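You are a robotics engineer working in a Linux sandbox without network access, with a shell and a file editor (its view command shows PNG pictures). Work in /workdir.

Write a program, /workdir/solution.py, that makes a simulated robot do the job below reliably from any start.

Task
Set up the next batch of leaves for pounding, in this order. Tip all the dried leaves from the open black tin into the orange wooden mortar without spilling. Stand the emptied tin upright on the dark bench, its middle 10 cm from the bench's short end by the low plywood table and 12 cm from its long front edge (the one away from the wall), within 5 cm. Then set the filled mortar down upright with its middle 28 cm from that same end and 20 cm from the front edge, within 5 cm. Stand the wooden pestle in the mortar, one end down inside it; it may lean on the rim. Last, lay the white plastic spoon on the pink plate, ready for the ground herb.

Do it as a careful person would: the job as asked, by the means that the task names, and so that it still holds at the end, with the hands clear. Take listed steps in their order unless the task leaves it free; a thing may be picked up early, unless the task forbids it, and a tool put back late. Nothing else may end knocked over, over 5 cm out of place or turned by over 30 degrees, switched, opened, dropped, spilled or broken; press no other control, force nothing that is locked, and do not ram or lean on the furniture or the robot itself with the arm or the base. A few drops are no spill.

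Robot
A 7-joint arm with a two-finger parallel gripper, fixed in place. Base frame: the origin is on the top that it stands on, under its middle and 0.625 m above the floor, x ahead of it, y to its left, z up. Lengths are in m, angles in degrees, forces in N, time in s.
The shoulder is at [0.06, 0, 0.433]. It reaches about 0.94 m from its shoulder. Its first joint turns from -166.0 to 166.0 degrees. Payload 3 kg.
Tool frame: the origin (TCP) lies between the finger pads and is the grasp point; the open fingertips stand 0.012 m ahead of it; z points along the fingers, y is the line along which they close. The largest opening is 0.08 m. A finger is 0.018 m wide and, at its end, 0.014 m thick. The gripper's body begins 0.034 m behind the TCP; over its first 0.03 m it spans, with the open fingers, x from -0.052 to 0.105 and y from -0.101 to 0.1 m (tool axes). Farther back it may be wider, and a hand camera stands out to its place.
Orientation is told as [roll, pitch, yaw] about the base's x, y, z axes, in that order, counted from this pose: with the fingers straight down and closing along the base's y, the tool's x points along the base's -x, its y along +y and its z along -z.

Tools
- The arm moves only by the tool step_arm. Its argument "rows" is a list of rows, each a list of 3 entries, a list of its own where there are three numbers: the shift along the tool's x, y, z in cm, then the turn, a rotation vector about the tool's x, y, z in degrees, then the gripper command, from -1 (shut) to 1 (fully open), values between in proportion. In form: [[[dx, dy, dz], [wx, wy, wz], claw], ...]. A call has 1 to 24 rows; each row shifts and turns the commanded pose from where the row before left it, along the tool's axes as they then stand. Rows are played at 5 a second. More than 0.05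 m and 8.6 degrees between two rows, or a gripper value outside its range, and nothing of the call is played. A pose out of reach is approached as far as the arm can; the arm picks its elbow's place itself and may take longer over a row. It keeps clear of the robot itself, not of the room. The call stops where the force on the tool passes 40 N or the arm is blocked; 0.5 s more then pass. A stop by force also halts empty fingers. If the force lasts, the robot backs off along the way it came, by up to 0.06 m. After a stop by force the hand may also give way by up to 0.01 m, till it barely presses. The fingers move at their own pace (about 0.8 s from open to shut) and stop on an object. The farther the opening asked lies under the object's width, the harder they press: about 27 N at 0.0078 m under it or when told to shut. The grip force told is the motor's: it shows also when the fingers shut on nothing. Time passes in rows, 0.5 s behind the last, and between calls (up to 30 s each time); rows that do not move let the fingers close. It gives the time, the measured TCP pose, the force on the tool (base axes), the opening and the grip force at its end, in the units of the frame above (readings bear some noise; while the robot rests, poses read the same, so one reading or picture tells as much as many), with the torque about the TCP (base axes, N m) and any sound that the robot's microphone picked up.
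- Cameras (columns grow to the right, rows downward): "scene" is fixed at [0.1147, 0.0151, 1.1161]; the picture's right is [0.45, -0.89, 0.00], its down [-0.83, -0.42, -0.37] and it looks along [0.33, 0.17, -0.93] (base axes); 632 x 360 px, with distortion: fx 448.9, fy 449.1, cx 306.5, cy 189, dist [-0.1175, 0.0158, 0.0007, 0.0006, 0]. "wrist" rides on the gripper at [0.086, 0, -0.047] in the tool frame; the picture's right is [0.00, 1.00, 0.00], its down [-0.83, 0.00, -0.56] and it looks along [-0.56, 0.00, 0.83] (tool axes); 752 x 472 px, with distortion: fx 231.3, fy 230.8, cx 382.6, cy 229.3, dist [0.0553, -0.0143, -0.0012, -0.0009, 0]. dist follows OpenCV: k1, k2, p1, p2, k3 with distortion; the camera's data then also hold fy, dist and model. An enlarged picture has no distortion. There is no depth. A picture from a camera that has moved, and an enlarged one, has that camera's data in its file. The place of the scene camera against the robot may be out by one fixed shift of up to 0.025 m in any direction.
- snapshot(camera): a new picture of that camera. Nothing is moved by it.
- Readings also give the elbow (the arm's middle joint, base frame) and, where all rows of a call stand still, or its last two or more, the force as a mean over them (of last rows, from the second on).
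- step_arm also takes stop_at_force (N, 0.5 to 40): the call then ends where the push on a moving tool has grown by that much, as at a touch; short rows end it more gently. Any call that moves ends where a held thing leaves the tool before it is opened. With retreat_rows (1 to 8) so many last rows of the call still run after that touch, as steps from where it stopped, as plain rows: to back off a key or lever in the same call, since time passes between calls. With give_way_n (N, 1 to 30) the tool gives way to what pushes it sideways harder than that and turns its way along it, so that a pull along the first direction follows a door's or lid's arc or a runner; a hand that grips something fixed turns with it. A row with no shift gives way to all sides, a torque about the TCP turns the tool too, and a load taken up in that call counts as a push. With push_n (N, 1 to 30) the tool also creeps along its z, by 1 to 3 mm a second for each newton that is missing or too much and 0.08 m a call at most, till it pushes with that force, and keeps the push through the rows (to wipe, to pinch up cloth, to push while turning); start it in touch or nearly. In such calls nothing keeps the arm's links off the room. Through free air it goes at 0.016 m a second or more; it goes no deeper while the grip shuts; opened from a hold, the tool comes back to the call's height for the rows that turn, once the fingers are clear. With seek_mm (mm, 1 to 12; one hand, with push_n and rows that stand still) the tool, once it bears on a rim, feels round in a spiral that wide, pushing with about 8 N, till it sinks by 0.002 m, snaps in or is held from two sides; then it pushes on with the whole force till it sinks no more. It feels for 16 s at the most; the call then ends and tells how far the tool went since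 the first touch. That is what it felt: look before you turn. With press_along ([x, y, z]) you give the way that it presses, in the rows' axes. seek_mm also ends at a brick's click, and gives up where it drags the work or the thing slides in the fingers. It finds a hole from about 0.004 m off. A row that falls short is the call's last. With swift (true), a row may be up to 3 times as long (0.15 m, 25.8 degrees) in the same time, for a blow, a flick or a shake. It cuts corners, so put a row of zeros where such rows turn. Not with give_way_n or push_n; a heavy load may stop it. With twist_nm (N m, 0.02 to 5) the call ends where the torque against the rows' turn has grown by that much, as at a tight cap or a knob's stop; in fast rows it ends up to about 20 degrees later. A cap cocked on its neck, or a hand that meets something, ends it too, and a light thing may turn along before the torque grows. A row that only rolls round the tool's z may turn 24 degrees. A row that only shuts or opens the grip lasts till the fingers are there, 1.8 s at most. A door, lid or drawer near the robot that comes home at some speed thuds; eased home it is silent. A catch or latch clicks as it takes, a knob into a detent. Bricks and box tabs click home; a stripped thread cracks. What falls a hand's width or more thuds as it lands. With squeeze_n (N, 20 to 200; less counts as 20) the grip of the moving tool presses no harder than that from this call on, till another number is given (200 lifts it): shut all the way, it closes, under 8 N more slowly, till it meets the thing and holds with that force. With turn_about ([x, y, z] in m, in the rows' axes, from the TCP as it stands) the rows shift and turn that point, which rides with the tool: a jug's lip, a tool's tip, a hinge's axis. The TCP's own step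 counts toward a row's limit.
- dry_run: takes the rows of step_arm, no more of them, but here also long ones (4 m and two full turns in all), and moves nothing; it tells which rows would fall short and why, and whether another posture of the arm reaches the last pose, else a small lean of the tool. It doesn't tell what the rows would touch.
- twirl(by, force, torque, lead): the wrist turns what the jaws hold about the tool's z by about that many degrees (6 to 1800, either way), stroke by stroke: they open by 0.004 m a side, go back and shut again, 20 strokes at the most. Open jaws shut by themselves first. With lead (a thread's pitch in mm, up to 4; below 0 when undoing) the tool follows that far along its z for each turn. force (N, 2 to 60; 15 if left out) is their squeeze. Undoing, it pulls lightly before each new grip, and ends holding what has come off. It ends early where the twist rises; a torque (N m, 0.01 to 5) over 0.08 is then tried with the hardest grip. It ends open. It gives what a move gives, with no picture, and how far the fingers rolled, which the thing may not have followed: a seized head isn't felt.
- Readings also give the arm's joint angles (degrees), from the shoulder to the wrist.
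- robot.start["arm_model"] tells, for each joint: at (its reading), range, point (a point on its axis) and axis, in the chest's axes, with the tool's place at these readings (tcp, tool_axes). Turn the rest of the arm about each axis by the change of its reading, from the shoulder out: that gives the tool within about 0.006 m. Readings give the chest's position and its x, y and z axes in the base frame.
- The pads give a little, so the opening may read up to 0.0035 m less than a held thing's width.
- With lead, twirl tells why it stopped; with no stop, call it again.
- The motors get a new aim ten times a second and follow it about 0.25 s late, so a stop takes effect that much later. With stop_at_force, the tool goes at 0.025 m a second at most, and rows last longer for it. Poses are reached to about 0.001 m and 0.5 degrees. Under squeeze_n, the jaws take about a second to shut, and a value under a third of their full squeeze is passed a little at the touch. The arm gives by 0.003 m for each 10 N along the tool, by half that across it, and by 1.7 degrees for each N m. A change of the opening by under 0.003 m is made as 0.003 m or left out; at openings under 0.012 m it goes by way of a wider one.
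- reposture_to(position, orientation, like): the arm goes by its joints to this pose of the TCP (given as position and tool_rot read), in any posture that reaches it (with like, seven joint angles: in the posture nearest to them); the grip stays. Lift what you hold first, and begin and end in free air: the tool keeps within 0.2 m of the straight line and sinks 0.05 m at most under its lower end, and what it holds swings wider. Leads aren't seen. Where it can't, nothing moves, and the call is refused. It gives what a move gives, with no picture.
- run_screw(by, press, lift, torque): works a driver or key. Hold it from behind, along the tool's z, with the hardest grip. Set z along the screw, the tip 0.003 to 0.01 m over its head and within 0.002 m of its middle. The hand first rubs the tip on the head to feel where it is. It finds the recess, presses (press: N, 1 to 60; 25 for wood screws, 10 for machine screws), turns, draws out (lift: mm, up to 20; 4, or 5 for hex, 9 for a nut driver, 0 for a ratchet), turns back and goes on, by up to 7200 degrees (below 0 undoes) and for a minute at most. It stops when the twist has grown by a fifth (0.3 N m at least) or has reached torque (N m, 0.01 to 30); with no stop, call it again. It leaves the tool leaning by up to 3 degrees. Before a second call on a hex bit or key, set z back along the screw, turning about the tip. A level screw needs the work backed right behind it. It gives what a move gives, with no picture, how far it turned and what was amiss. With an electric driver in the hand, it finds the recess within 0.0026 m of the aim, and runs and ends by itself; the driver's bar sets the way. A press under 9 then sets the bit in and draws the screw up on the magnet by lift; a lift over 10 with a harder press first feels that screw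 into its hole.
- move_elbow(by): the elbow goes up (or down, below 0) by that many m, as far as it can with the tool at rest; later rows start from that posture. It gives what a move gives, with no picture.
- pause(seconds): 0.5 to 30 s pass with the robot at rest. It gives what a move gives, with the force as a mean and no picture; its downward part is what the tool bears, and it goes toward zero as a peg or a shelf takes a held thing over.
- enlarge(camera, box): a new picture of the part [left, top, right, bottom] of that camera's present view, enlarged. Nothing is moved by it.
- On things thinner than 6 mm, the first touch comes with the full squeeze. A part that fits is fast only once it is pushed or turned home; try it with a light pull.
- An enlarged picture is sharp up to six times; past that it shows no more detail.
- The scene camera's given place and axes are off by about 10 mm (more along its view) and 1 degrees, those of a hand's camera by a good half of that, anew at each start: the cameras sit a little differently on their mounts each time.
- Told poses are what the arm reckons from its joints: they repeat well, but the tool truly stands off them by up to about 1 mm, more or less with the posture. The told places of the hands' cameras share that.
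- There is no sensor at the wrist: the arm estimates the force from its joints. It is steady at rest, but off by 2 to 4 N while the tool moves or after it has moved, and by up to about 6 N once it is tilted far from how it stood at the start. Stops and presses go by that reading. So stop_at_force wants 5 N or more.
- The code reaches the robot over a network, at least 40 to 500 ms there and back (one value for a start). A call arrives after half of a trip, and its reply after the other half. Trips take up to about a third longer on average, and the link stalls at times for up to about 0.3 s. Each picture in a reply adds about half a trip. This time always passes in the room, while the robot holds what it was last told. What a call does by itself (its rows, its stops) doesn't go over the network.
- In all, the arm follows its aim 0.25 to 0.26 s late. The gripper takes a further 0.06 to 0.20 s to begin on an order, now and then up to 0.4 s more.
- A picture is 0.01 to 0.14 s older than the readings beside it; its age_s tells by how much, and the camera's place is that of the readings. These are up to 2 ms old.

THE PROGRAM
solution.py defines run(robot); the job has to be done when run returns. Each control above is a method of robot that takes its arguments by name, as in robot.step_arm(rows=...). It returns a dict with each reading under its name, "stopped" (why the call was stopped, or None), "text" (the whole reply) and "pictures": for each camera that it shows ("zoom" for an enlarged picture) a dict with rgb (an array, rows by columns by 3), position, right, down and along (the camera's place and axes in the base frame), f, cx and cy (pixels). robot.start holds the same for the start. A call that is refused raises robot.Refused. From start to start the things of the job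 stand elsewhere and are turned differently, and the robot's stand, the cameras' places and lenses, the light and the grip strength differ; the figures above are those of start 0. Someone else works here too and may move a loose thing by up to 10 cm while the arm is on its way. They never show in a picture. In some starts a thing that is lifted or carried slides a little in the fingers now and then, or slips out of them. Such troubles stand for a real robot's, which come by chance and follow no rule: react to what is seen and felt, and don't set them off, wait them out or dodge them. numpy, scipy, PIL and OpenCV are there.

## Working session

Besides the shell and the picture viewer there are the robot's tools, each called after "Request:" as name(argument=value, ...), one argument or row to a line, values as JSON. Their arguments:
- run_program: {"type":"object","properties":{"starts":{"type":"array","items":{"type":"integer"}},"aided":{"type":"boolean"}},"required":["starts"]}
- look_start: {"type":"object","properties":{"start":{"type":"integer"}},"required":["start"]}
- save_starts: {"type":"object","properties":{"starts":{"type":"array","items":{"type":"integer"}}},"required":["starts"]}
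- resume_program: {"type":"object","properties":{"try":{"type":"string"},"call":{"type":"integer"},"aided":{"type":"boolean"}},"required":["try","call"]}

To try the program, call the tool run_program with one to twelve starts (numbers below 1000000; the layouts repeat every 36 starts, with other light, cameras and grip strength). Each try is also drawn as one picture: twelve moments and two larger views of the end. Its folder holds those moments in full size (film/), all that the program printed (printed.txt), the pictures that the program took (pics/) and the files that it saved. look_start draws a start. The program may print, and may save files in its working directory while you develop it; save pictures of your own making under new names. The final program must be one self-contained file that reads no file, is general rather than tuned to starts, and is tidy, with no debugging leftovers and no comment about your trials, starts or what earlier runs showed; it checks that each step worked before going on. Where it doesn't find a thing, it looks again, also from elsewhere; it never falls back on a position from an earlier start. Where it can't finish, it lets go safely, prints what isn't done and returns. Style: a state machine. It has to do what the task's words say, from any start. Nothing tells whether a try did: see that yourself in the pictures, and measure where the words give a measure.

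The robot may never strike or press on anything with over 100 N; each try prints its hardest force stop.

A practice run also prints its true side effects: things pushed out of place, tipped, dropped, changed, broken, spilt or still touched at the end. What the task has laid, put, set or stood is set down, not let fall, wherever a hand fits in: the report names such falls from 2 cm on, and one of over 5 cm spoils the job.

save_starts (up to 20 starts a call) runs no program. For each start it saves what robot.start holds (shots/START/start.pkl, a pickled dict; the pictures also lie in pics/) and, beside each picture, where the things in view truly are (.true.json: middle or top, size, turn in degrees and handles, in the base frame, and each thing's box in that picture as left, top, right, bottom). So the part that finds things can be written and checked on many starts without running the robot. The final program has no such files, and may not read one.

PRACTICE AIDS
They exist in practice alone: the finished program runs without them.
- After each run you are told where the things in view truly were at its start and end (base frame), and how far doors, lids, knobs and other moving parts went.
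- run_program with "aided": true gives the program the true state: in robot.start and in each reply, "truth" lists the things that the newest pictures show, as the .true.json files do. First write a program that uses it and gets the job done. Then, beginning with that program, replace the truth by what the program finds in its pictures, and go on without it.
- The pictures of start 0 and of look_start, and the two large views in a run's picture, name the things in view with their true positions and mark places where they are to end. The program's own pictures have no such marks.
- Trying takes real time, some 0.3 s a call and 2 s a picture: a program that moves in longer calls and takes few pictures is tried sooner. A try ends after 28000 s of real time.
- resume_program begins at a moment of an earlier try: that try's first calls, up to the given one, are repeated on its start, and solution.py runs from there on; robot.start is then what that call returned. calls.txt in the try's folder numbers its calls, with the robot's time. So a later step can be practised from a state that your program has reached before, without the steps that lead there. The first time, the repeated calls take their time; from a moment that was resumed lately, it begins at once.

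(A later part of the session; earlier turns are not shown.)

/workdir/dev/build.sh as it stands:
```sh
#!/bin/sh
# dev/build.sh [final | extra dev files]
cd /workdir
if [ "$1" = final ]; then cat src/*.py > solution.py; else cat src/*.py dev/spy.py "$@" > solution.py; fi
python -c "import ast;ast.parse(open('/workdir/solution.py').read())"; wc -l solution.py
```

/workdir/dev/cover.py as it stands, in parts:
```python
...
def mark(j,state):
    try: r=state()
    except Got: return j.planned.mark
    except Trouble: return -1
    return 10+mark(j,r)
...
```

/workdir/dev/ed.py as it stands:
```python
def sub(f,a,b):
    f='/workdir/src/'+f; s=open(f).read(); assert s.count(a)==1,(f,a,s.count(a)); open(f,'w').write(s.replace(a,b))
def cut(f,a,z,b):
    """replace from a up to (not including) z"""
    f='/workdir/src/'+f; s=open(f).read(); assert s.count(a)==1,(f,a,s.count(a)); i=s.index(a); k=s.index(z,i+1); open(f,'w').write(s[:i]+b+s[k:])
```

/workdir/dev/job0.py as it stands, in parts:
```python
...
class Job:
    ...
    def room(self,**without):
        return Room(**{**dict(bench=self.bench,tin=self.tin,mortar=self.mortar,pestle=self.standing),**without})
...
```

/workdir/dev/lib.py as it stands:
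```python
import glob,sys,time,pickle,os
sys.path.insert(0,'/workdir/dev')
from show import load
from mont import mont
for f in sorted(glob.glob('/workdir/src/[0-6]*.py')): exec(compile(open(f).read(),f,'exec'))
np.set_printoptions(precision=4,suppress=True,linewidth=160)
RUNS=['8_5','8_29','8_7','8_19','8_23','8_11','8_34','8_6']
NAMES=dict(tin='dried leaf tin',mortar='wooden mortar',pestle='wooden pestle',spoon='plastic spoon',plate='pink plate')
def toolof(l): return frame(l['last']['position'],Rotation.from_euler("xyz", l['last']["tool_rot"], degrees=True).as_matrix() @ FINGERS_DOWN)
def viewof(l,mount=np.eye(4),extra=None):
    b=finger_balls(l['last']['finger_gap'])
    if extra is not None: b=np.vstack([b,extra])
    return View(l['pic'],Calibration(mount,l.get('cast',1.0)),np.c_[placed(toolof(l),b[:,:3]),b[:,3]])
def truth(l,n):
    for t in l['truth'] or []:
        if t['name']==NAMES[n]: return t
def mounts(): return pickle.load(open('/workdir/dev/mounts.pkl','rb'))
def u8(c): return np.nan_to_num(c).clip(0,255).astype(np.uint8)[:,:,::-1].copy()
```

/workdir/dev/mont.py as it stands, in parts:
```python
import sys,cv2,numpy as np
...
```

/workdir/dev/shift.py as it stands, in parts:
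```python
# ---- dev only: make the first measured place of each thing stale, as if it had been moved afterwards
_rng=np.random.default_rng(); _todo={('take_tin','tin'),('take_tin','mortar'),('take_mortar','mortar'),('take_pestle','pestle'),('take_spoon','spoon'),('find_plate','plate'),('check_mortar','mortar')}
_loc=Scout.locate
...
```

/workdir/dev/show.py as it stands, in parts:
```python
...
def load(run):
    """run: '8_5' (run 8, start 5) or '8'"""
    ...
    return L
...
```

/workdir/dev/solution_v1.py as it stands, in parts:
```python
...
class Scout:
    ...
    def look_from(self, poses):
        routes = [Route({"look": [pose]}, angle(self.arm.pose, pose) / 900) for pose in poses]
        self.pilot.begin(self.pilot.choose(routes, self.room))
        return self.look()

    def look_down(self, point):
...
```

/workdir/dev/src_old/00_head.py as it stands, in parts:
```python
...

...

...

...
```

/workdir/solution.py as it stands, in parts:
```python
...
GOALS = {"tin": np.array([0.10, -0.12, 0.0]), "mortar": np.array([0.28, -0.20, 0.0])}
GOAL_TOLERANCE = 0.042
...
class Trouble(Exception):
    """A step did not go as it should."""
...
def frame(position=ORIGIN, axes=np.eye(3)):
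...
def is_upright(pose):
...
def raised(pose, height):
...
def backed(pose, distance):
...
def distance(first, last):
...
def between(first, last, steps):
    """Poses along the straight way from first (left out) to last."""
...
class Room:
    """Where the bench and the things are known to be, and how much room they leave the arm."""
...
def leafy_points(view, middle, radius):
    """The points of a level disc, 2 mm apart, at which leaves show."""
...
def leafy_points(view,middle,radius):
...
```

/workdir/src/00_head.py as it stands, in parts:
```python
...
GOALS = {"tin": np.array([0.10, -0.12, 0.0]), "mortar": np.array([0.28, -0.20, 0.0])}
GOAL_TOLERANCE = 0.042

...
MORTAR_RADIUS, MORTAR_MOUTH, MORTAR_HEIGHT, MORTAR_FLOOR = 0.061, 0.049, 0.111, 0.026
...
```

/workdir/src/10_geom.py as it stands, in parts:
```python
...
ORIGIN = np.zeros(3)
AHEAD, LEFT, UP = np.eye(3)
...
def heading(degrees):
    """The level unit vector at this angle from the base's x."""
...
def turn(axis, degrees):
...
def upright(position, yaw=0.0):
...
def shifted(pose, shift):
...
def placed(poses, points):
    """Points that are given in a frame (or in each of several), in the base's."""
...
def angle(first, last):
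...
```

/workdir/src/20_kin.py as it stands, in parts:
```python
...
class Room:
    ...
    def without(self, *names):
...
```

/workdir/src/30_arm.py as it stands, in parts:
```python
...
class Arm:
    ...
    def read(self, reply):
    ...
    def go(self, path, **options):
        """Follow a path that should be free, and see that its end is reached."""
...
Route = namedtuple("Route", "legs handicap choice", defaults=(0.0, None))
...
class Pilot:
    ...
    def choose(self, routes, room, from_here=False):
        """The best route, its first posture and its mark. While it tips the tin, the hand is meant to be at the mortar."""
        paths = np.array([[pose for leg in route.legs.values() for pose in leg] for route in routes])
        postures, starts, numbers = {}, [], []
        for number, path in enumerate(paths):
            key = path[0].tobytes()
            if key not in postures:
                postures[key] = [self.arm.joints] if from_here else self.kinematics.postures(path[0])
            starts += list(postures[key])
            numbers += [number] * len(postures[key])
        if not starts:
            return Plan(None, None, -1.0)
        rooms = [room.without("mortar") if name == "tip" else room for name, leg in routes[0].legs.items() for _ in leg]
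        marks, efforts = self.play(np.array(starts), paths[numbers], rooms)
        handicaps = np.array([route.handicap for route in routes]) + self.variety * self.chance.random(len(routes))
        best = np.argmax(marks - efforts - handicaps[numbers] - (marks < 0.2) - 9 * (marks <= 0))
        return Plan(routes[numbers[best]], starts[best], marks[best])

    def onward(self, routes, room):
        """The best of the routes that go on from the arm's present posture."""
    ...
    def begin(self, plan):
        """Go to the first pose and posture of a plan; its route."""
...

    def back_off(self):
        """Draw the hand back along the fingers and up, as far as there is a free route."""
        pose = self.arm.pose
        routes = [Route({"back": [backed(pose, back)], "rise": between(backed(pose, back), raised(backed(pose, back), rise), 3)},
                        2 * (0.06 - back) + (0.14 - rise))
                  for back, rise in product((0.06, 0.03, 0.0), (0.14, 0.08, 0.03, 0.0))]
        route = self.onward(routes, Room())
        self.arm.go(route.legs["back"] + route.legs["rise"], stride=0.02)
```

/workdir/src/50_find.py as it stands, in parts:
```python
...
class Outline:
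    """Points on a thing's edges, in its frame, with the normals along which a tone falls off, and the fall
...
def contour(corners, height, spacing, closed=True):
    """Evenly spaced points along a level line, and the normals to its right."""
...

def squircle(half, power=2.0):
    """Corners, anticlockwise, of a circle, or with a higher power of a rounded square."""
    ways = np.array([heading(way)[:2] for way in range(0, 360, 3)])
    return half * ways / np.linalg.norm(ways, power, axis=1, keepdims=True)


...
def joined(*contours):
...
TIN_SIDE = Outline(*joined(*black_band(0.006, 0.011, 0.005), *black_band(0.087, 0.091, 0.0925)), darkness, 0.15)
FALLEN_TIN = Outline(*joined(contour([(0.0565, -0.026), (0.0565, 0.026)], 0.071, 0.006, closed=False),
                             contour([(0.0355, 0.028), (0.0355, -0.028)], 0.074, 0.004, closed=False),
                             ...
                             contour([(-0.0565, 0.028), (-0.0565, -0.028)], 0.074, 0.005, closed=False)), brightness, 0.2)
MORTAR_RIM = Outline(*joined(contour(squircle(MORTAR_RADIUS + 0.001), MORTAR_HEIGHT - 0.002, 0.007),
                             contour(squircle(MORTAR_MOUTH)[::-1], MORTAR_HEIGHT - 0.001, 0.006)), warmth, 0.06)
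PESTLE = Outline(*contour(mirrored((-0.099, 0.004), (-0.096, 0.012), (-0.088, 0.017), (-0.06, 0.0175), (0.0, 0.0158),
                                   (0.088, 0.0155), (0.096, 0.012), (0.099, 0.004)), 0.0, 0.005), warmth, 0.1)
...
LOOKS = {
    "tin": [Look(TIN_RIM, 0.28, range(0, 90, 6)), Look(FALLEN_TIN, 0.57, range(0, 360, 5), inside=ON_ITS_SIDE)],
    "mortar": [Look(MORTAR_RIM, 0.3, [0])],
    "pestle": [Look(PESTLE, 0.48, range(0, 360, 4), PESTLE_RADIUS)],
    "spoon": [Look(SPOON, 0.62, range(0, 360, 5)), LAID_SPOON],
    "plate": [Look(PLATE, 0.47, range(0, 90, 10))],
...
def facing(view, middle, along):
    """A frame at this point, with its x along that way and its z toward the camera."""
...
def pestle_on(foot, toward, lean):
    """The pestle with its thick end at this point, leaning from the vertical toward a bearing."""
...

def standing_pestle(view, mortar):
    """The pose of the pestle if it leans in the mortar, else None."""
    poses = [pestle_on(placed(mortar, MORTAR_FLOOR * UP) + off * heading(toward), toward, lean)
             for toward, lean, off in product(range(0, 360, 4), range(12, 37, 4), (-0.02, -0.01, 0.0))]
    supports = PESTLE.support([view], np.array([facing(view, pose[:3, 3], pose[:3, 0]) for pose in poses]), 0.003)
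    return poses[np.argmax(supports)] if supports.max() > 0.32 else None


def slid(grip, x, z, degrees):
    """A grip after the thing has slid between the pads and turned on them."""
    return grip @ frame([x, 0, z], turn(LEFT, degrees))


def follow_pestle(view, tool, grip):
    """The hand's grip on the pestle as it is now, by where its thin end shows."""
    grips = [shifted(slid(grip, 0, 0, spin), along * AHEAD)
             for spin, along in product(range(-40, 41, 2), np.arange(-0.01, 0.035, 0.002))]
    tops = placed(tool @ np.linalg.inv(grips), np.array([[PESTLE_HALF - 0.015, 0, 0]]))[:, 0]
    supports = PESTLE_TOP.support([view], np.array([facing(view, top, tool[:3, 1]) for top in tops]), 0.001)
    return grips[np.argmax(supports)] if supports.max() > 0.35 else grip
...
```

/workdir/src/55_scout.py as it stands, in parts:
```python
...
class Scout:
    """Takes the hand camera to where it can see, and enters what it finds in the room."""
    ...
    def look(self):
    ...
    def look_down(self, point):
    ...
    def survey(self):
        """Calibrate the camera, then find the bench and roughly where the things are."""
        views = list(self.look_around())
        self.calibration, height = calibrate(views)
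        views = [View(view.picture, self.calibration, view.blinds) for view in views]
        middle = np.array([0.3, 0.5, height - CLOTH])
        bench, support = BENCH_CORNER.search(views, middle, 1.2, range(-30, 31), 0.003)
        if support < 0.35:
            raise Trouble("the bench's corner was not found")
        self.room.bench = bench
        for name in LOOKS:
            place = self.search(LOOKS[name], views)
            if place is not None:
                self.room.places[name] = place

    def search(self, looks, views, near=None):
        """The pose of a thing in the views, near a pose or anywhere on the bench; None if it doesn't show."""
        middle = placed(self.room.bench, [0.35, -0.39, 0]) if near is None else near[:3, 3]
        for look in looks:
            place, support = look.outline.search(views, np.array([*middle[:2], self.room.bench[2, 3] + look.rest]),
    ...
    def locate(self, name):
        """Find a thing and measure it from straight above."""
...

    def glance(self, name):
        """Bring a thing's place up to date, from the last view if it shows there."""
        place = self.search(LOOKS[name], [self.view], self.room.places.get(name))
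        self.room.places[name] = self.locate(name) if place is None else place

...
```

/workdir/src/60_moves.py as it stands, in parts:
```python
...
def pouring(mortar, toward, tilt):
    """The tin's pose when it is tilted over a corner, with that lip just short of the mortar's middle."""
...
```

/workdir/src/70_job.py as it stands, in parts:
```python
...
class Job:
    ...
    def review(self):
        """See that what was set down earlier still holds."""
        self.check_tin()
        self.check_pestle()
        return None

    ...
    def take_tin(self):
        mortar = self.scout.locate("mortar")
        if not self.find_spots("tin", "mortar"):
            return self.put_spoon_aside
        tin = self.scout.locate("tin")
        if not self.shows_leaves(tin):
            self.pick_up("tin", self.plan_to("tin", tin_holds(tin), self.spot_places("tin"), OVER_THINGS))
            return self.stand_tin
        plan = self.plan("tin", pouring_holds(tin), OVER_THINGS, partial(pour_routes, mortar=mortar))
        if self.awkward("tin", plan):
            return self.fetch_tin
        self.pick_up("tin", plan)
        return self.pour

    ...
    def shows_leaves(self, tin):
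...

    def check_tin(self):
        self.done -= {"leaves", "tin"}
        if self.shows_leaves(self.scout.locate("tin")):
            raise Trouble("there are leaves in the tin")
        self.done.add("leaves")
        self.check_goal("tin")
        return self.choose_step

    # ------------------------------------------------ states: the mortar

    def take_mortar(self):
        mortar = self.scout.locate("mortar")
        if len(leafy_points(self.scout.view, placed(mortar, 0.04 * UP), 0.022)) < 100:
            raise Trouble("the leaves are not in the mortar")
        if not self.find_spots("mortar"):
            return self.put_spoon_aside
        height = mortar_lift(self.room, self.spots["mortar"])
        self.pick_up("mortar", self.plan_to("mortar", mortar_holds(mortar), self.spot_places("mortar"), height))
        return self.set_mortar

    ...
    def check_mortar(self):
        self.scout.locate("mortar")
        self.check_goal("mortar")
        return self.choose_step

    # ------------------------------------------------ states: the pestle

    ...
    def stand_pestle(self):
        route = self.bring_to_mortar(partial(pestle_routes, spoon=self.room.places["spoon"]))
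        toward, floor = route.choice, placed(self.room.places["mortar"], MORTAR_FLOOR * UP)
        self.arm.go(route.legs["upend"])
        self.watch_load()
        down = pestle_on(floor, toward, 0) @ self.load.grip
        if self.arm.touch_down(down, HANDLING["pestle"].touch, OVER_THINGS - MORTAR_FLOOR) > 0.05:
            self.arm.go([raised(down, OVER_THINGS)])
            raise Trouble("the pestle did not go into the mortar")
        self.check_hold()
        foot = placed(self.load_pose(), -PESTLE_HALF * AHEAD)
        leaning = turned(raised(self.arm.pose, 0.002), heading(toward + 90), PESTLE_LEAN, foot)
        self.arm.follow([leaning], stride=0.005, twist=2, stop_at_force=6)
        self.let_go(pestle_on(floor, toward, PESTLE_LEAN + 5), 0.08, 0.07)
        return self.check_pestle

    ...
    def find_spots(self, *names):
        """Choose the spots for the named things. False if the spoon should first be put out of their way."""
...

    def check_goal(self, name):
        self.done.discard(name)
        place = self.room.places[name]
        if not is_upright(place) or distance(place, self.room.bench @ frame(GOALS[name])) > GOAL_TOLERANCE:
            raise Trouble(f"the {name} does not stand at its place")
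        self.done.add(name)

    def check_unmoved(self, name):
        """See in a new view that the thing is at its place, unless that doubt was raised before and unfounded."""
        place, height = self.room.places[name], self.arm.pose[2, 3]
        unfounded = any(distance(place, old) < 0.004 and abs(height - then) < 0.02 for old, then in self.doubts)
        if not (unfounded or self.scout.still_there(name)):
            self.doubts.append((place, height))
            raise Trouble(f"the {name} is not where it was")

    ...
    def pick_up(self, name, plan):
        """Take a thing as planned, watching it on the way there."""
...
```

View /workdir/dev/m1.png

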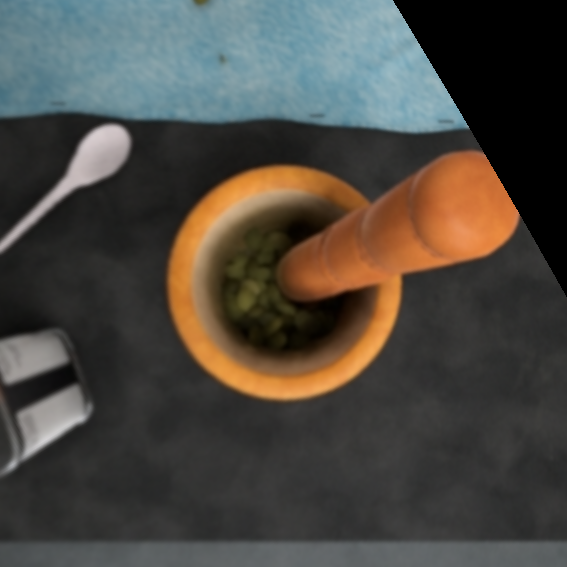

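```bash
cd /workdir; cat > /tmp/e.py <<'E'
exec(open('/workdir/dev/ed.py').read())
cut('50_find.py','def standing_pestle(view, mortar):','def slid(','''def standing_pestle(view, mortar):
    """The pose of the pestle if it shows standing in the mortar, else None."""
    def pose(x, y, toward, lean):
        return pestle_on(placed(mortar, MORTAR_FLOOR * UP) + turn(UP, toward) @ [x, y, 0], toward, lean)

    def ranked(stances, width):
        poses = [pose(*stance) for stance in stances]
        supports = PESTLE.support([view], np.array([facing(view, each[:3, 3], each[:3, 0]) for each in poses]), width)
        return stances[np.argmax(supports)], supports.max()

    stances = np.array(list(product((-0.015, 0.0, 0.015), (-0.01, 0.0, 0.01), range(0, 360, 6), range(6, 37, 5))))
    stance, support = ranked(stances, 0.005)
    for scale in (1, 1, 0.5, 0.5):
        nudges = scale * np.array(list(product((0, -1, 1), repeat=4))) * [0.004, 0.003, 2.5, 2.0]
        stance, support = ranked(stance + nudges, 0.003)
    return pose(*stance) if support > 0.33 else None


''')
E
python /tmp/e.py; cat > /tmp/a.py <<'E'
import sys; sys.path.insert(0,'/workdir/dev')
from lib import *
last=[0]; sp=PESTLE.support
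def s2(*a): r=sp(*a); last[0]=r.max(); return r
PESTLE.support=s2
pos=[];neg=[];t0=time.time()
for p in sorted(glob.glob('/workdir/runs/01[2467]_*')):
    r=p.split('/')[-1].replace('_start','_').lstrip('0'); L=load(r)
    for l in L:
        if not('check_pestle' in l['tag'] or 'check_mortar' in l['tag']): continue
        m=truth(l,'mortar'); t=truth(l,'pestle'); v=viewof(l,l['mount'])
        c=np.array(m['centre']); c[2]=.124; q=standing_pestle(v,upright(c))
        isin=t is not None and t['centre'][2]>.2
        (pos if isin else neg).append(round(float(last[0]),2))
        if isin and (q is None or np.linalg.norm(q[:3,3]-t['centre'])>.012): print(r,last[0],q is not None and q[:3,3]-t['centre'],t['tilt'])
print(sorted(pos));print(sorted(neg),(time.time()-t0)/(len(pos)+len(neg)))
E
python /tmp/a.py
```

```text
[0.46, 0.5, 0.51, 0.52, 0.53, 0.53, 0.53, 0.53, 0.53, 0.53, 0.54, 0.54, 0.54, 0.54, 0.54, 0.54, 0.54, 0.54, 0.54, 0.54, 0.55, 0.55, 0.55, 0.55, 0.55, 0.55, 0.55, 0.56, 0.56, 0.56, 0.56, 0.56, 0.56, 0.57, 0.57, 0.57, 0.57, 0.57, 0.57, 0.57, 0.57, 0.57, 0.57, 0.57, 0.58]
[0.13, 0.13, 0.14, 0.15, 0.15, 0.15, 0.16, 0.16, 0.16, 0.16, 0.17, 0.17, 0.17, 0.18, 0.19, 0.19, 0.19, 0.19, 0.19, 0.19, 0.2, 0.2, 0.2, 0.21, 0.22, 0.23, 0.24, 0.26, 0.27, 0.3] 0.9781124210357666
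```

```bash
cd /workdir; cat > /tmp/e.py <<'E'
exec(open('/workdir/dev/ed.py').read())
sub('50_find.py','if support > 0.33 else None','if support > 0.38 else None')
sub('55_scout.py','''    def glance(self, name):''','''    def pestle_in(self, mortar):
        """The pestle's pose if it stands in the mortar, by the last view or else by views from aside."""
        pestle = standing_pestle(self.view, mortar)
        for way in (180, 270):
            if pestle is None and self.look_down(mortar[:3, 3] + 0.07 * heading(way)) is not None:
                pestle = standing_pestle(self.view, mortar)
        return pestle

    def glance(self, name):''')
sub('70_job.py','''        mortar = self.scout.locate("mortar")
        pestle = standing_pestle(self.scout.view, mortar)
''','''        pestle = self.scout.pestle_in(self.scout.locate("mortar"))
''')
E
python /tmp/e.py; grep -n 'lay_spoon' runs/017_start54/dev.txt | cut -c1-150 | head -20; grep -A12 -m1 "STALE ('find_plate'" runs/017_start54/dev.txt | cut -c1-160
```

```text
320:   #204 lay_spoon.carry step18 t415 p[0.5519, -0.0628, 0.3793] F[-1.4, 1.5, -0.3] gap 0.0087/27 q[7, -5, -14, 133, -1, 53, 30] 
321:   #205 pic lay_spoon.check_unmoved.still_there
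323:   #206 lay_spoon.set_down.touch_down step11 t418 p[0.5524, -0.0617, 0.1896] F[-0.2, 0.1, 0.1] gap 0.0087/27 q[8, 18, -14, 138, 10, 25, 22] 
324:   #207 lay_spoon.set_down.touch_down step17 t422 p[0.5524, -0.062, 0.142] F[-1.7, 0.2, 0.5] gap 0.0087/27 q[5, 25, -10, 136, 13, 19, 19] stopped 
326:   #208 lay_spoon.set_down step2 t423 p[0.5526, -0.0619, 0.143] F[-1.8, 0.1, -1.5] gap 0.0087/27 q[5, 25, -10, 136, 13, 19, 19] 
327:   #209 lay_spoon.set_down.let_go.set_gap step2 t425 p[0.5526, -0.062, 0.1429] F[-1.8, 0.0, -1.4] gap 0.0348/0 q[5, 25, -10, 136, 13, 19, 19] mean
328:   #210 lay_spoon.set_down.let_go step7 t427 p[0.552, -0.062, 0.2537] F[-1.6, 0.6, -1.2] gap 0.0348/0 q[9, 8, -16, 138, 4, 34, 26] 
STALE ('find_plate', 'plate') [0.027 0.025 0.   ]
  > leafy_points 226
   #172 take_spoon.locate.locate.look_from.reposture repo t356 p[0.3331, 0.3352, 0.3911] F[0.5, -0.5, 0.2] gap 0.0800/0 q[48, -17, 9, 144, -22, 54, -80] 
   #173 take_spoon.locate.locate.look_from step2 t357 p[0.3335, 0.3347, 0.39] F[0.2, -0.4, 1.1] gap 0.0800/0 q[48, -17, 9, 145, -22, 53, -80] 
   #174 pic take_spoon.locate.locate.look_from
  > search SPOON (0.3892 0.3008 0.124 y-117) s0.90
STALE ('take_spoon', 'spoon') [-0.061  0.051  0.   ]
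  > play n2750 ok331 best 0.92
   #175 take_spoon.pick_up.reposture repo t362 p[0.3037, 0.3181, 0.2864] F[-1.0, -0.3, -0.3] gap 0.0800/0 q[37, -11, 16, 155, 6, 36, -6] 
   #176 take_spoon.pick_up step2 t363 p[0.3035, 0.3181, 0.2865] F[-1.4, 0.0, 0.3] gap 0.0800/0 q[37, -11, 16, 155, 5, 35, -6] 
   #177 take_spoon.pick_up.set_gap step2 t365 p[0.3035, 0.3181, 0.2865] F[-1.4, 0.1, 0.3] gap 0.0448/0 q[37, -11, 16, 155, 5, 35, -6] mean force: [-1.42, -0.04,
   #178 pic take_spoon.pick_up.check_unmoved.still_there
  > settle SPOON d8.4 a7 s0.10
```

```bash
cd /workdir; cat > /tmp/e.py <<'E'
exec(open('/workdir/dev/ed.py').read())
f='70_job.py'
sub(f,'''        if not self.shows_leaves(tin):
            self.pick_up("tin",''','''        if not self.shows_leaves(tin):
            if self.at_goal("tin"):
                return self.check_tin
            self.pick_up("tin",''')
cut(f,'    def check_tin(self):','    # ------------------------------------------------ states: the mortar','''    def check_tin(self):
        if self.shows_leaves(self.scout.locate("tin")):
            self.done -= {"leaves", "tin"}
            raise Trouble("there are leaves in the tin")
        self.check_goal("tin")
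        return self.choose_step if "leaves" in self.done else self.check_leaves

    def check_leaves(self):
        mortar = self.scout.locate("mortar")
        if len(leafy_points(self.scout.view, placed(mortar, 0.04 * UP), 0.022)) < 100:
            raise Trouble("the leaves are not in the mortar")
        self.done.add("leaves")
        return self.choose_step

''')
sub(f,'''        if len(leafy_points(self.scout.view, placed(mortar, 0.04 * UP), 0.022)) < 100:
            raise Trouble("the leaves are not in the mortar")
        if not self.find_spots("mortar"):''','''        if not self.find_spots("mortar"):''')
sub(f,'''        self.check_goal("mortar")
        return self.choose_step

    # ------------------------------------------------ states: the pestle''','''        self.check_goal("mortar")
        return self.check_pestle if "pestle" in self.done else self.choose_step

    # ------------------------------------------------ states: the pestle''')
sub(f,'''        toward, floor = route.choice,''','''        self.check_goal("mortar")
        toward, floor = route.choice,''')
cut(f,'    def check_goal(self, name):','    def check_unmoved(','''    def at_goal(self, name):
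        place = self.room.places[name]
        return is_upright(place) and distance(place, self.room.bench @ frame(GOALS[name])) < GOAL_TOLERANCE

    def check_goal(self, name):
        self.done.discard(name)
        if not self.at_goal(name):
            raise Trouble(f"the {name} does not stand at its place")
        self.done.add(name)

''')
cut('30_arm.py','    def back_off(self):','\n\n','''    def back_off(self):
        """Draw the hand back along the fingers and up, as far as there is a free route."""
        routes = []
        for back, rise in product((0.06, 0.03, 0.0), (0.14, 0.08, 0.03, 0.0)):
            clear = backed(self.arm.pose, back)
            routes.append(Route({"leave": [clear, *between(clear, raised(clear, rise), 3)]}, -2 * back - rise))
        plan = self.choose(routes, Room(), from_here=True)
        if plan.mark > 0:
            self.arm.go(plan.route.legs["leave"], stride=0.02)''')
E
python /tmp/e.py; tail -18 src/30_arm.py; dev/build.sh final; awk 'length>120{print FILENAME": "FNR": "$0}' src/*.py; python -m pyflakes solution.py 2>&1 | head; python - <<'E'
import re
s=open('/workdir/solution.py').read()
names=set(re.findall(r'def (\w+)',s))|set(re.findall(r'\b([A-Z][A-Z_]+)\b',s))|set(re.findall(r'self\.(\w+)',s))
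print([n for n in names if len(re.findall(r'\b'+n+r'\b',s))<2])
E
```

```text
        if rise:
            arm.go([raised(arm.pose, rise)])
        pieces = 1 + int(np.degrees(np.abs(last - first)[:6].max()) / 60)
        for posture in np.linspace(first, last, pieces + 1)[1:]:
            arm.reposture(kin.forward(posture[None])[0][0], posture)
        arm.go([pose])

    def back_off(self):
        """Draw the hand back along the fingers and up, as far as there is a free route."""
        routes = []
        for back, rise in product((0.06, 0.03, 0.0), (0.14, 0.08, 0.03, 0.0)):
            clear = backed(self.arm.pose, back)
            routes.append(Route({"leave": [clear, *between(clear, raised(clear, rise), 3)]}, -2 * back - rise))
        plan = self.choose(routes, Room(), from_here=True)
        if plan.mark > 0:
            self.arm.go(plan.route.legs["leave"], stride=0.02)


1540 solution.py
src/30_arm.py: 26:         times = np.cumsum([0] + [max(distance(a, b) / stride, angle(a, b) / twist, 1e-6) for a, b in zip(path, path[1:])])
src/30_arm.py: 107:         """The best route, its first posture and its mark. While it tips the tin, the hand is meant to be at the mortar."""
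src/40_view.py: 55:     points, descriptors = cv2.SIFT_create(contrastThreshold=0.012, enable_precise_upscale=True).detectAndCompute(grey, seen)
src/50_find.py: 121:                              contour([(-0.0565, 0.028), (-0.0565, -0.028)], 0.074, 0.005, closed=False)), brightness, 0.2)
src/55_scout.py: 30:         plan = self.pilot.choose([Route({"look": [pose]}, angle(self.arm.pose, pose) / 900) for pose in poses], self.room)
src/55_scout.py: 118:             if support > 0.8 * look.least and distance(seen, expected) < 0.008 and (name == "mortar" or angle(seen, expected) < 8):
src/60_moves.py: 156:         routes += [Route({**legs, **later.legs}, hold.handicap + later.handicap, hold) for later in onward(lifted, hold.carried)]
src/70_job.py: 86:                 resumable = self.interrupted in (self.pour, self.stand_tin, self.set_mortar, self.stand_pestle, self.lay_spoon)
src/70_job.py: 139:             self.arm.go([pouring(self.room.places["mortar"], toward, each) @ self.load.grip for each in angles], twist=twist)
python3.13: No module named pyflakes
['INTER_LINEAR']
```

```bash
cd /workdir; cat > /tmp/e.py <<'E'
exec(open('/workdir/dev/ed.py').read())
sub('30_arm.py','''        times = np.cumsum([0] + [max(distance(a, b) / stride, angle(a, b) / twist, 1e-6) for a, b in zip(path, path[1:])])
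''','''        spans = [max(distance(a, b) / stride, angle(a, b) / twist, 1e-6) for a, b in zip(path, path[1:])]
        times = np.cumsum([0, *spans])
''')
sub('30_arm.py','''"""The best route, its first posture and its mark. While it tips the tin, the hand is meant to be at the mortar."""''','''"""The best route, its first posture and its mark. In a leg that tips, the hand may be at the mortar."""''')
sub('30_arm.py','''        rooms = [room.without("mortar") if name == "tip" else room for name, leg in routes[0].legs.items() for _ in leg]
''','''        rooms = [room.without("mortar") if name == "tip" else room
                 for name, leg in routes[0].legs.items() for _ in leg]
''')
sub('40_view.py','''    points, descriptors = cv2.SIFT_create(contrastThreshold=0.012, enable_precise_upscale=True).detectAndCompute(grey, seen)
''','''    finder = cv2.SIFT_create(contrastThreshold=0.012, enable_precise_upscale=True)
    points, descriptors = finder.detectAndCompute(grey, seen)
''')
cut('50_find.py','FALLEN_TIN = Outline(','MORTAR_RIM =','''FALLEN_TIN = Outline(*joined(edge((0.0565, -0.026), (0.0565, 0.026), 0.071, 0.006),
                             edge((0.0355, 0.028), (0.0355, -0.028), 0.074, 0.004),
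                             edge((0.038, -0.035), (0.055, -0.035), 0.063, 0.002),
                             edge((0.055, 0.035), (0.038, 0.035), 0.063, 0.002),
                             edge((-0.0525, -0.028), (-0.0525, 0.028), 0.074, 0.005),
                             edge((-0.0565, 0.028), (-0.0565, -0.028), 0.074, 0.005)), brightness, 0.2)
''')
sub('50_find.py','''def squircle(half''','''def edge(first, last, height, spacing):
    return contour([first, last], height, spacing, closed=False)


def squircle(half''')
sub('55_scout.py','''        plan = self.pilot.choose([Route({"look": [pose]}, angle(self.arm.pose, pose) / 900) for pose in poses], self.room)
        try:
            self.pilot.begin(plan)
''','''        routes = [Route({"look": [pose]}, angle(self.arm.pose, pose) / 900) for pose in poses]
        try:
            self.pilot.begin(self.pilot.choose(routes, self.room))
''')
sub('55_scout.py','''            if support > 0.8 * look.least and distance(seen, expected) < 0.008 and (name == "mortar" or angle(seen, expected) < 8):
''','''            unturned = name == "mortar" or angle(seen, expected) < 8
            if support > 0.8 * look.least and distance(seen, expected) < 0.008 and unturned:
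''')
sub('60_moves.py','''        routes += [Route({**legs, **later.legs}, hold.handicap + later.handicap, hold) for later in onward(lifted, hold.carried)]
''','''        routes += [Route({**legs, **later.legs}, hold.handicap + later.handicap, hold)
                   for later in onward(lifted, hold.carried)]
''')
sub('70_job.py','''                resumable = self.interrupted in (self.pour, self.stand_tin, self.set_mortar, self.stand_pestle, self.lay_spoon)
                return self.interrupted if resumable and self.load.troubles < 3 else self.put_back
''','''                resumable = self.pour, self.stand_tin, self.set_mortar, self.stand_pestle, self.lay_spoon
                return self.interrupted if self.interrupted in resumable and self.load.troubles < 3 else self.put_back
''')
sub('70_job.py','''            self.arm.go([pouring(self.room.places["mortar"], toward, each) @ self.load.grip for each in angles], twist=twist)
''','''            mortar = self.room.places["mortar"]
            self.arm.go([pouring(mortar, toward, each) @ self.load.grip for each in angles], twist=twist)
''')
E
python /tmp/e.py; python - <<'E'
import glob,re,collections
D=collections.defaultdict(list)
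for f in sorted(glob.glob('/workdir/runs/01[0126]_start*/dev.txt')):
    tag=''
    for l in open(f):
        m=re.match(r'\s+#\d+ pic (\S+)',l)
        if m: tag=m.group(1)
        m=re.match(r'\s+> (search|settle|support) (\w+) .*s(-?\d\.\d+)$',l)
        if m: D[(m.group(2),m.group(1),'.'.join(tag.split('.')[:2]))].append((float(m.group(3)),f.split('/')[3][1:].replace('_start','_')))
for k in sorted(D):
    v=sorted(D[k]); 
    if len(v)>3: print(k,len(v),v[:3],'med',v[len(v)//2][0])
E
```

```text
('BENCH_CORNER', 'search', 'survey.survey') 34 [(0.56, '11_51'), (0.56, '12_51'), (0.56, '16_89')] med 0.64
('MORTAR_RIM', 'search', 'check_mortar.locate') 31 [(0.77, '12_59'), (0.77, '16_107'), (0.78, '10_16')] med 0.79
('MORTAR_RIM', 'search', 'check_pestle.locate') 31 [(0.66, '11_39'), (0.66, '11_49'), (0.66, '16_107')] med 0.68
('MORTAR_RIM', 'search', 'pour.bring_to_mortar') 33 [(0.4, '16_115'), (0.41, '16_83'), (0.47, '12_51')] med 0.51
('MORTAR_RIM', 'search', 'review.check_pestle') 30 [(0.66, '16_107'), (0.67, '10_16'), (0.67, '10_29')] med 0.68
('MORTAR_RIM', 'search', 'stand_pestle.bring_to_mortar') 31 [(0.74, '16_115'), (0.75, '11_49'), (0.75, '16_107')] med 0.78
('MORTAR_RIM', 'search', 'survey.survey') 34 [(0.56, '16_107'), (0.57, '10_16'), (0.57, '11_44')] med 0.59
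('MORTAR_RIM', 'search', 'take_mortar.locate') 32 [(0.79, '10_16'), (0.79, '11_44'), (0.79, '11_51')] med 0.81
('MORTAR_RIM', 'search', 'take_tin.locate') 56 [(0.79, '10_16'), (0.79, '10_16'), (0.79, '10_34')] med 0.8
('MORTAR_RIM', 'settle', 'take_mortar.pick_up') 64 [(0.66, '16_91'), (0.68, '12_62'), (0.69, '12_59')] med 0.76
('PESTLE', 'search', 'survey.survey') 34 [(0.67, '10_19'), (0.67, '12_59'), (0.67, '16_91')] med 0.69
('PESTLE', 'search', 'take_pestle.locate') 33 [(0.73, '10_34'), (0.73, '11_39'), (0.73, '12_59')] med 0.75
('PESTLE', 'settle', 'take_pestle.pick_up') 66 [(0.68, '12_59'), (0.69, '10_16'), (0.69, '10_19')] med 0.72
('PESTLE', 'support', 'check_pestle.locate') 31 [(0.35, '16_65'), (0.37, '11_50'), (0.41, '11_51')] med 0.49
('PESTLE', 'support', 'review.check_pestle') 30 [(0.41, '16_65'), (0.44, '11_50'), (0.44, '12_71')] med 0.51
('PESTLE_TOP', 'support', 'stand_pestle.bring_to_mortar') 31 [(0.41, '16_115'), (0.46, '10_34'), (0.49, '16_83')] med 0.63
('PESTLE_TOP', 'support', 'stand_pestle.watch_load') 31 [(0.41, '16_115'), (0.49, '11_45'), (0.5, '10_16')] med 0.65
('PLATE', 'search', 'check_spoon.locate') 30 [(0.66, '10_16'), (0.66, '12_42'), (0.67, '11_44')] med 0.68
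('PLATE', 'search', 'survey.survey') 34 [(0.56, '16_107'), (0.57, '10_34'), (0.58, '10_19')] med 0.6
('PLATE', 'search', 'take_spoon.find_plate') 32 [(0.64, '12_42'), (0.65, '16_115'), (0.66, '11_45')] med 0.67
('PLATE', 'settle', 'lay_spoon.check_unmoved') 25 [(0.42, '16_91'), (0.45, '11_45'), (0.5, '11_37')] med 0.55
('PLATE', 'settle', 'lay_spoon.has_moved') 6 [(0.4, '10_19'), (0.62, '10_5'), (0.62, '10_7')] med 0.63
('SPOON', 'search', 'survey.survey') 34 [(0.75, '16_107'), (0.76, '10_16'), (0.76, '11_44')] med 0.81
('SPOON', 'search', 'take_mortar.locate') 32 [(0.84, '11_51'), (0.84, '16_107'), (0.85, '10_34')] med 0.88
('SPOON', 'search', 'take_spoon.locate') 32 [(0.87, '10_16'), (0.87, '10_34'), (0.87, '11_51')] med 0.89
('SPOON', 'search', 'take_tin.locate') 56 [(0.84, '12_51'), (0.84, '12_51'), (0.85, '11_51')] med 0.88
('SPOON', 'settle', 'take_spoon.pick_up') 64 [(0.86, '11_51'), (0.87, '10_16'), (0.88, '10_16')] med 0.91
('SPOON_ON_PINK', 'search', 'check_spoon.locate') 30 [(0.74, '11_51'), (0.74, '12_59'), (0.74, '16_89')] med 0.76
('SPOON_ON_PINK', 'settle', 'take_spoon.pick_up') 42 [(0.08, '11_39'), (0.08, '11_49'), (0.08, '12_71')] med 0.13
('TIN_RIM', 'search', 'check_tin.locate') 32 [(0.57, '16_107'), (0.66, '16_115'), (0.7, '10_16')] med 0.77
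('TIN_RIM', 'search', 'review.check_tin') 30 [(0.61, '16_107'), (0.66, '10_16'), (0.72, '10_34')] med 0.78
('TIN_RIM', 'search', 'survey.survey') 34 [(0.29, '16_107'), (0.29, '16_89'), (0.34, '12_46')] med 0.49
('TIN_RIM', 'search', 'take_tin.locate') 121 [(-0.05, '12_51'), (-0.05, '12_51'), (-0.03, '12_51')] med 0.15
('TIN_RIM', 'settle', 'fetch_tin.pick_up') 5 [(0.11, '12_59'), (0.67, '12_47'), (0.73, '12_59')] med 0.73
('TIN_RIM', 'settle', 'take_tin.pick_up') 33 [(-0.02, '10_29'), (0.18, '10_16'), (0.47, '12_51')] med 0.63
('TIN_SIDE', 'support', 'take_tin.pick_up') 31 [(0.51, '12_59'), (0.54, '11_39'), (0.57, '10_34')] med 0.7
```

```bash
cd /workdir; cat > /tmp/e.py <<'E'
exec(open('/workdir/dev/ed.py').read())
sub('55_scout.py','''            if place is not None:
                self.room.places[name] = place

    def search(''','''            if place is not None:
                self.room.places[name] = place
        for name in LOOKS:
            if name not in self.room.places:
                self.locate(name)

    def search(''')
E
python /tmp/e.py; cat > dev/shift2.py <<'E'


# ---- dev only: stale plate; first mortar goal off by 7 cm, unnoticed till the pestle is there; tin missed in the survey; first pestle check blind
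_rng=np.random.default_rng(); _todo={('find_plate','plate')}
_loc=Scout.locate
def locate(self,name):
    p=_loc(self,name); key=(sys._getframe(1).f_code.co_name,name)
    if key in _todo:
        _todo.discard(key); d=_rng.uniform(.03,.08)*heading(_rng.uniform(0,200)); q=shifted(p@upright(ORIGIN,_rng.uniform(-25,25)),d)
        print('STALE',key,d.round(3)); self.room.places[name]=q
        return q
    return p
Scout.locate=locate
_true=GOALS['mortar'].copy(); GOALS['mortar']=_true+[.06,.04,0]; _when=_rng.choice(['stand_pestle','take_spoon']); print('WHEN',_when)
_f=getattr(Job,_when)
def _w(self):
    GOALS['mortar']=_true; return _f(self)
_w.__name__=str(_when); setattr(Job,_when,_w)
_se=Scout.search
def search(self,looks,views,near=None):
    return None if looks is LOOKS['tin'] and len(views)>1 else _se(self,looks,views,near)
Scout.search=search
_sp=standing_pestle; _n=[0]
def standing_pestle(v,m):
    _n[0]+=1; r=_sp(v,m); return None if _n[0]==1 else r
E
dev/build.sh dev/shift2.py
```

```text
1643 solution.py
```

Request:
run_program(
  starts=[61,64,68,69],
  aided=true,
)

```text
start 61: the program ran to its end; ended at 463 s after 228 calls; force stops 0; side effects: none; picture: runs/018_start61/film.png
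truly, at the start (base frame, m): dried leaf tin middle [0.69, 0.389, 0.181], turned -27.0 degrees; wooden mortar middle [0.376, 0.154, 0.181], turned -180.0 degrees; bench front strip top [0.88, 0.445, 0.124], turned -180.0 degrees; wooden pestle middle [0.577, 0.137, 0.141], turned -74.0 degrees; mortar top [0.376, 0.154, 0.151], turned -180.0 degrees; plastic spoon middle [0.369, 0.3, 0.126], turned -21.0 degrees; pink plate middle [0.55, -0.075, 0.136], turned 173.0 degrees; stacked drawstring tea bag middle [0.732, -0.09, 0.204], turned 178.0 degrees; stacked drawstring tea bag middle [0.728, -0.134, 0.202], turned 177.0 degrees; stacked drawstring tea bag middle [0.768, -0.059, 0.188], turned 172.0 degrees; stacked drawstring tea bag middle [0.733, -0.058, 0.18], turned 177.0 degrees; stacked drawstring tea bag middle [0.795, -0.064, 0.18], turned 172.0 degrees; sealed sachet middle [0.719, 0.036, 0.172], turned 176.0 degrees; sealed sachet middle [0.732, 0.034, 0.172], turned 176.0 degrees; sealed sachet middle [0.727, 0.034, 0.172], turned 176.0 degrees; sealed sachet middle [0.715, 0.035, 0.171], turned 176.0 degrees
truly, at the end (base frame, m): dried leaf tin middle [0.358, 0.463, 0.181], turned 90.0 degrees; wooden mortar middle [0.593, 0.41, 0.18], turned 124.0 degrees; bench front strip top [0.88, 0.445, 0.124], turned -180.0 degrees; wooden pestle middle [0.622, 0.395, 0.24], turned 167.0 degrees; plastic spoon middle [0.549, -0.061, 0.131], turned 176.0 degrees; pink plate middle [0.551, -0.075, 0.136], turned 173.0 degrees
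truly, parts that move: scale power key slides from 0 (shut) to 1 (open) mm: -0 at the start, -0 to -0 on the way, -0 at the end; scale tare key slides from 0 (shut) to 1 (open) mm: -0 at the start, -0 to -0 on the way, -0 at the end; sealer jaw turns from 15 (shut) to 0 (open) degrees: 14.7 at the start, 14.7 to 14.7 on the way, 14.7 at the end; sealer power key slides from 0 (shut) to 2 (open) mm: -0 at the start, -0 to -0 on the way, -0 at the end
WHEN take_spoon
STALE ('find_plate', 'plate') [-0.042 -0.015  0.   ]
lay_spoon: the plate is not where it was
review: the mortar does not stand at its place
take_mortar: there is no free route for the arm
take_mortar: there is no free route for the arm
take_mortar: there is no free route for the arm
take_mortar: there is no free route for the arm
take_mortar: there is no free route for the arm
take_mortar: there is no free route for the arm
take_mortar: there is no free route for the arm
take_mortar: there is no free route for the arm
take_mortar: there is no free route for the arm
Not done: set the mortar at its place

start 64: the program ran to its end; ended at 428 s after 215 calls; force stops 0; side effects: none; picture: runs/018_start64/film.png
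truly, at the start (base frame, m): dried leaf tin middle [0.693, 0.354, 0.181], turned 176.0 degrees; wooden mortar middle [0.376, 0.154, 0.181], turned 180.0 degrees; bench front strip top [0.88, 0.445, 0.124], turned 180.0 degrees; wooden pestle middle [0.577, 0.137, 0.141], turned -74.0 degrees; plastic spoon middle [0.365, 0.274, 0.126], turned 11.0 degrees; pink plate middle [0.55, -0.075, 0.136], turned 173.0 degrees
truly, at the end (base frame, m): dried leaf tin middle [0.354, 0.451, 0.181], turned -110.0 degrees; wooden mortar middle [0.533, 0.37, 0.18], turned 174.0 degrees; wooden pestle middle [0.561, 0.355, 0.238], turned 167.0 degrees; mortar top [0.533, 0.37, 0.15], turned 174.0 degrees; plastic spoon middle [0.551, -0.063, 0.131], turned 174.0 degrees; pink plate middle [0.55, -0.075, 0.136], turned 173.0 degrees; lid middle [0.77, 0.21, 0.134], turned 180.0 degrees; sealed sachet middle [0.715, 0.035, 0.171], turned 176.0 degrees; sealed sachet middle [0.719, 0.035, 0.172], turned 176.0 degrees
truly, parts that move: sealer jaw turns from 15 (shut) to 0 (open) degrees: 14.7 at the start, 14.7 to 14.7 on the way, 14.7 at the end; scale power key slides from 0 (shut) to 1 (open) mm: -0 at the start, -0 to -0 on the way, -0 at the end; scale tare key slides from 0 (shut) to 1 (open) mm: -0 at the start, -0 to -0 on the way, -0 at the end; sealer power key slides from 0 (shut) to 2 (open) mm: -0 at the start, -0 to -0 on the way, -0 at the end
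WHEN stand_pestle
stand_pestle: the mortar does not stand at its place
stand_pestle: the mortar does not stand at its place
stand_pestle: the mortar does not stand at its place
STALE ('find_plate', 'plate') [-0.013  0.056  0.   ]
lay_spoon: the plate is not where it was
The job is done.

start 68: the program ran to its end; ended at 419 s after 216 calls; force stops 0; side effects: none; picture: runs/018_start68/film.png
truly, at the start (base frame, m): dried leaf tin middle [0.501, 0.452, 0.181], turned 7.0 degrees; wooden mortar middle [0.376, 0.154, 0.181], turned 180.0 degrees; bench front strip top [0.88, 0.445, 0.124], turned 180.0 degrees; wooden pestle middle [0.577, 0.137, 0.141], turned -74.0 degrees; plastic spoon middle [0.345, 0.33, 0.126], turned 124.0 degrees; pink plate middle [0.55, -0.075, 0.136], turned 173.0 degrees
truly, at the end (base frame, m): dried leaf tin middle [0.352, 0.452, 0.181], turned 70.0 degrees; wooden mortar middle [0.532, 0.369, 0.18], turned -177.0 degrees; wooden pestle middle [0.536, 0.398, 0.235], turned -94.0 degrees; plastic spoon middle [0.553, -0.064, 0.131], turned -5.0 degrees; pink plate middle [0.551, -0.075, 0.136], turned 173.0 degrees; lid middle [0.77, 0.21, 0.134], turned 180.0 degrees; sealed sachet middle [0.715, 0.035, 0.171], turned 176.0 degrees; sealed sachet middle [0.719, 0.035, 0.172], turned 176.0 degrees
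truly, parts that move: sealer jaw turns from 15 (shut) to 0 (open) degrees: 14.7 at the start, 14.7 to 14.7 on the way, 14.7 at the end; scale power key slides from 0 (shut) to 1 (open) mm: -0 at the start, -0 to -0 on the way, -0 at the end; scale tare key slides from 0 (shut) to 1 (open) mm: -0 at the start, -0 to -0 on the way, -0 at the end; sealer power key slides from 0 (shut) to 2 (open) mm: -0 at the start, -0 to -0 on the way, -0 at the end
WHEN stand_pestle
stand_pestle: the mortar does not stand at its place
stand_pestle: the mortar does not stand at its place
stand_pestle: the mortar does not stand at its place
STALE ('find_plate', 'plate') [-0.032  0.01   0.   ]
lay_spoon: the plate is not where it was
The job is done.

start 69: the program ran to its end; ended at 450 s after 222 calls; force stops 0; side effects: none; picture: runs/018_start69/film.png
truly, at the start (base frame, m): dried leaf tin middle [0.484, 0.49, 0.181], turned -92.0 degrees; wooden mortar middle [0.376, 0.154, 0.181], turned 180.0 degrees; bench front strip top [0.88, 0.445, 0.124], turned 180.0 degrees; wooden pestle middle [0.577, 0.137, 0.141], turned -74.0 degrees; mortar top [0.376, 0.154, 0.151], turned 180.0 degrees; plastic spoon middle [0.384, 0.299, 0.126], turned 61.0 degrees; pink plate middle [0.55, -0.075, 0.136], turned 173.0 degrees
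truly, at the end (base frame, m): dried leaf tin middle [0.353, 0.454, 0.181], turned -21.0 degrees; wooden mortar middle [0.534, 0.376, 0.18], turned 4.0 degrees; bench front strip top [0.88, 0.445, 0.124], turned 180.0 degrees; wooden pestle middle [0.561, 0.369, 0.234], turned 158.0 degrees; plastic spoon middle [0.551, -0.061, 0.131], turned -4.0 degrees; pink plate middle [0.551, -0.075, 0.136], turned 173.0 degrees; lid middle [0.77, 0.21, 0.134], turned 180.0 degrees
truly, parts that move: sealer jaw turns from 15 (shut) to 0 (open) degrees: 14.7 at the start, 14.7 to 14.7 on the way, 14.7 at the end; scale power key slides from 0 (shut) to 1 (open) mm: -0 at the start, -0 to -0 on the way, -0 at the end; scale tare key slides from 0 (shut) to 1 (open) mm: -0 at the start, -0 to -0 on the way, -0 at the end; sealer power key slides from 0 (shut) to 2 (open) mm: -0 at the start, -0 to -0 on the way, -0 at the end
WHEN stand_pestle
stand_pestle: the mortar does not stand at its place
stand_pestle: the mortar does not stand at its place
stand_pestle: the mortar does not stand at its place
STALE ('find_plate', 'plate') [-0.035  0.006  0.   ]
lay_spoon: the plate is not where it was
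The job is done.
```

```bash
cd /workdir; cat > /tmp/e.py <<'E'
exec(open('/workdir/dev/ed.py').read())
f='70_job.py'
sub(f,'return self.check_pestle if "pestle" in self.done else self.choose_step','return self.choose_step')
cut(f,'    def at_goal(self, name):','    def check_unmoved(','''    def at_goal(self, name):
        """A thing has to be set down well within the tolerance, and then to stay within it."""
        place, allowed = self.room.places[name], GOAL_TOLERANCE - (0 if name in self.done else 0.008)
        return is_upright(place) and distance(place, self.room.bench @ frame(GOALS[name])) < allowed

    def check_goal(self, name):
        if not self.at_goal(name):
            self.done.discard(name)
            raise Trouble(f"the {name} does not stand at its place")
        self.done.add(name)

''')
sub('00_head.py','GOAL_TOLERANCE = 0.042','GOAL_TOLERANCE = 0.05')
E
python /tmp/e.py; dev/build.sh
```

```text
1619 solution.py
```

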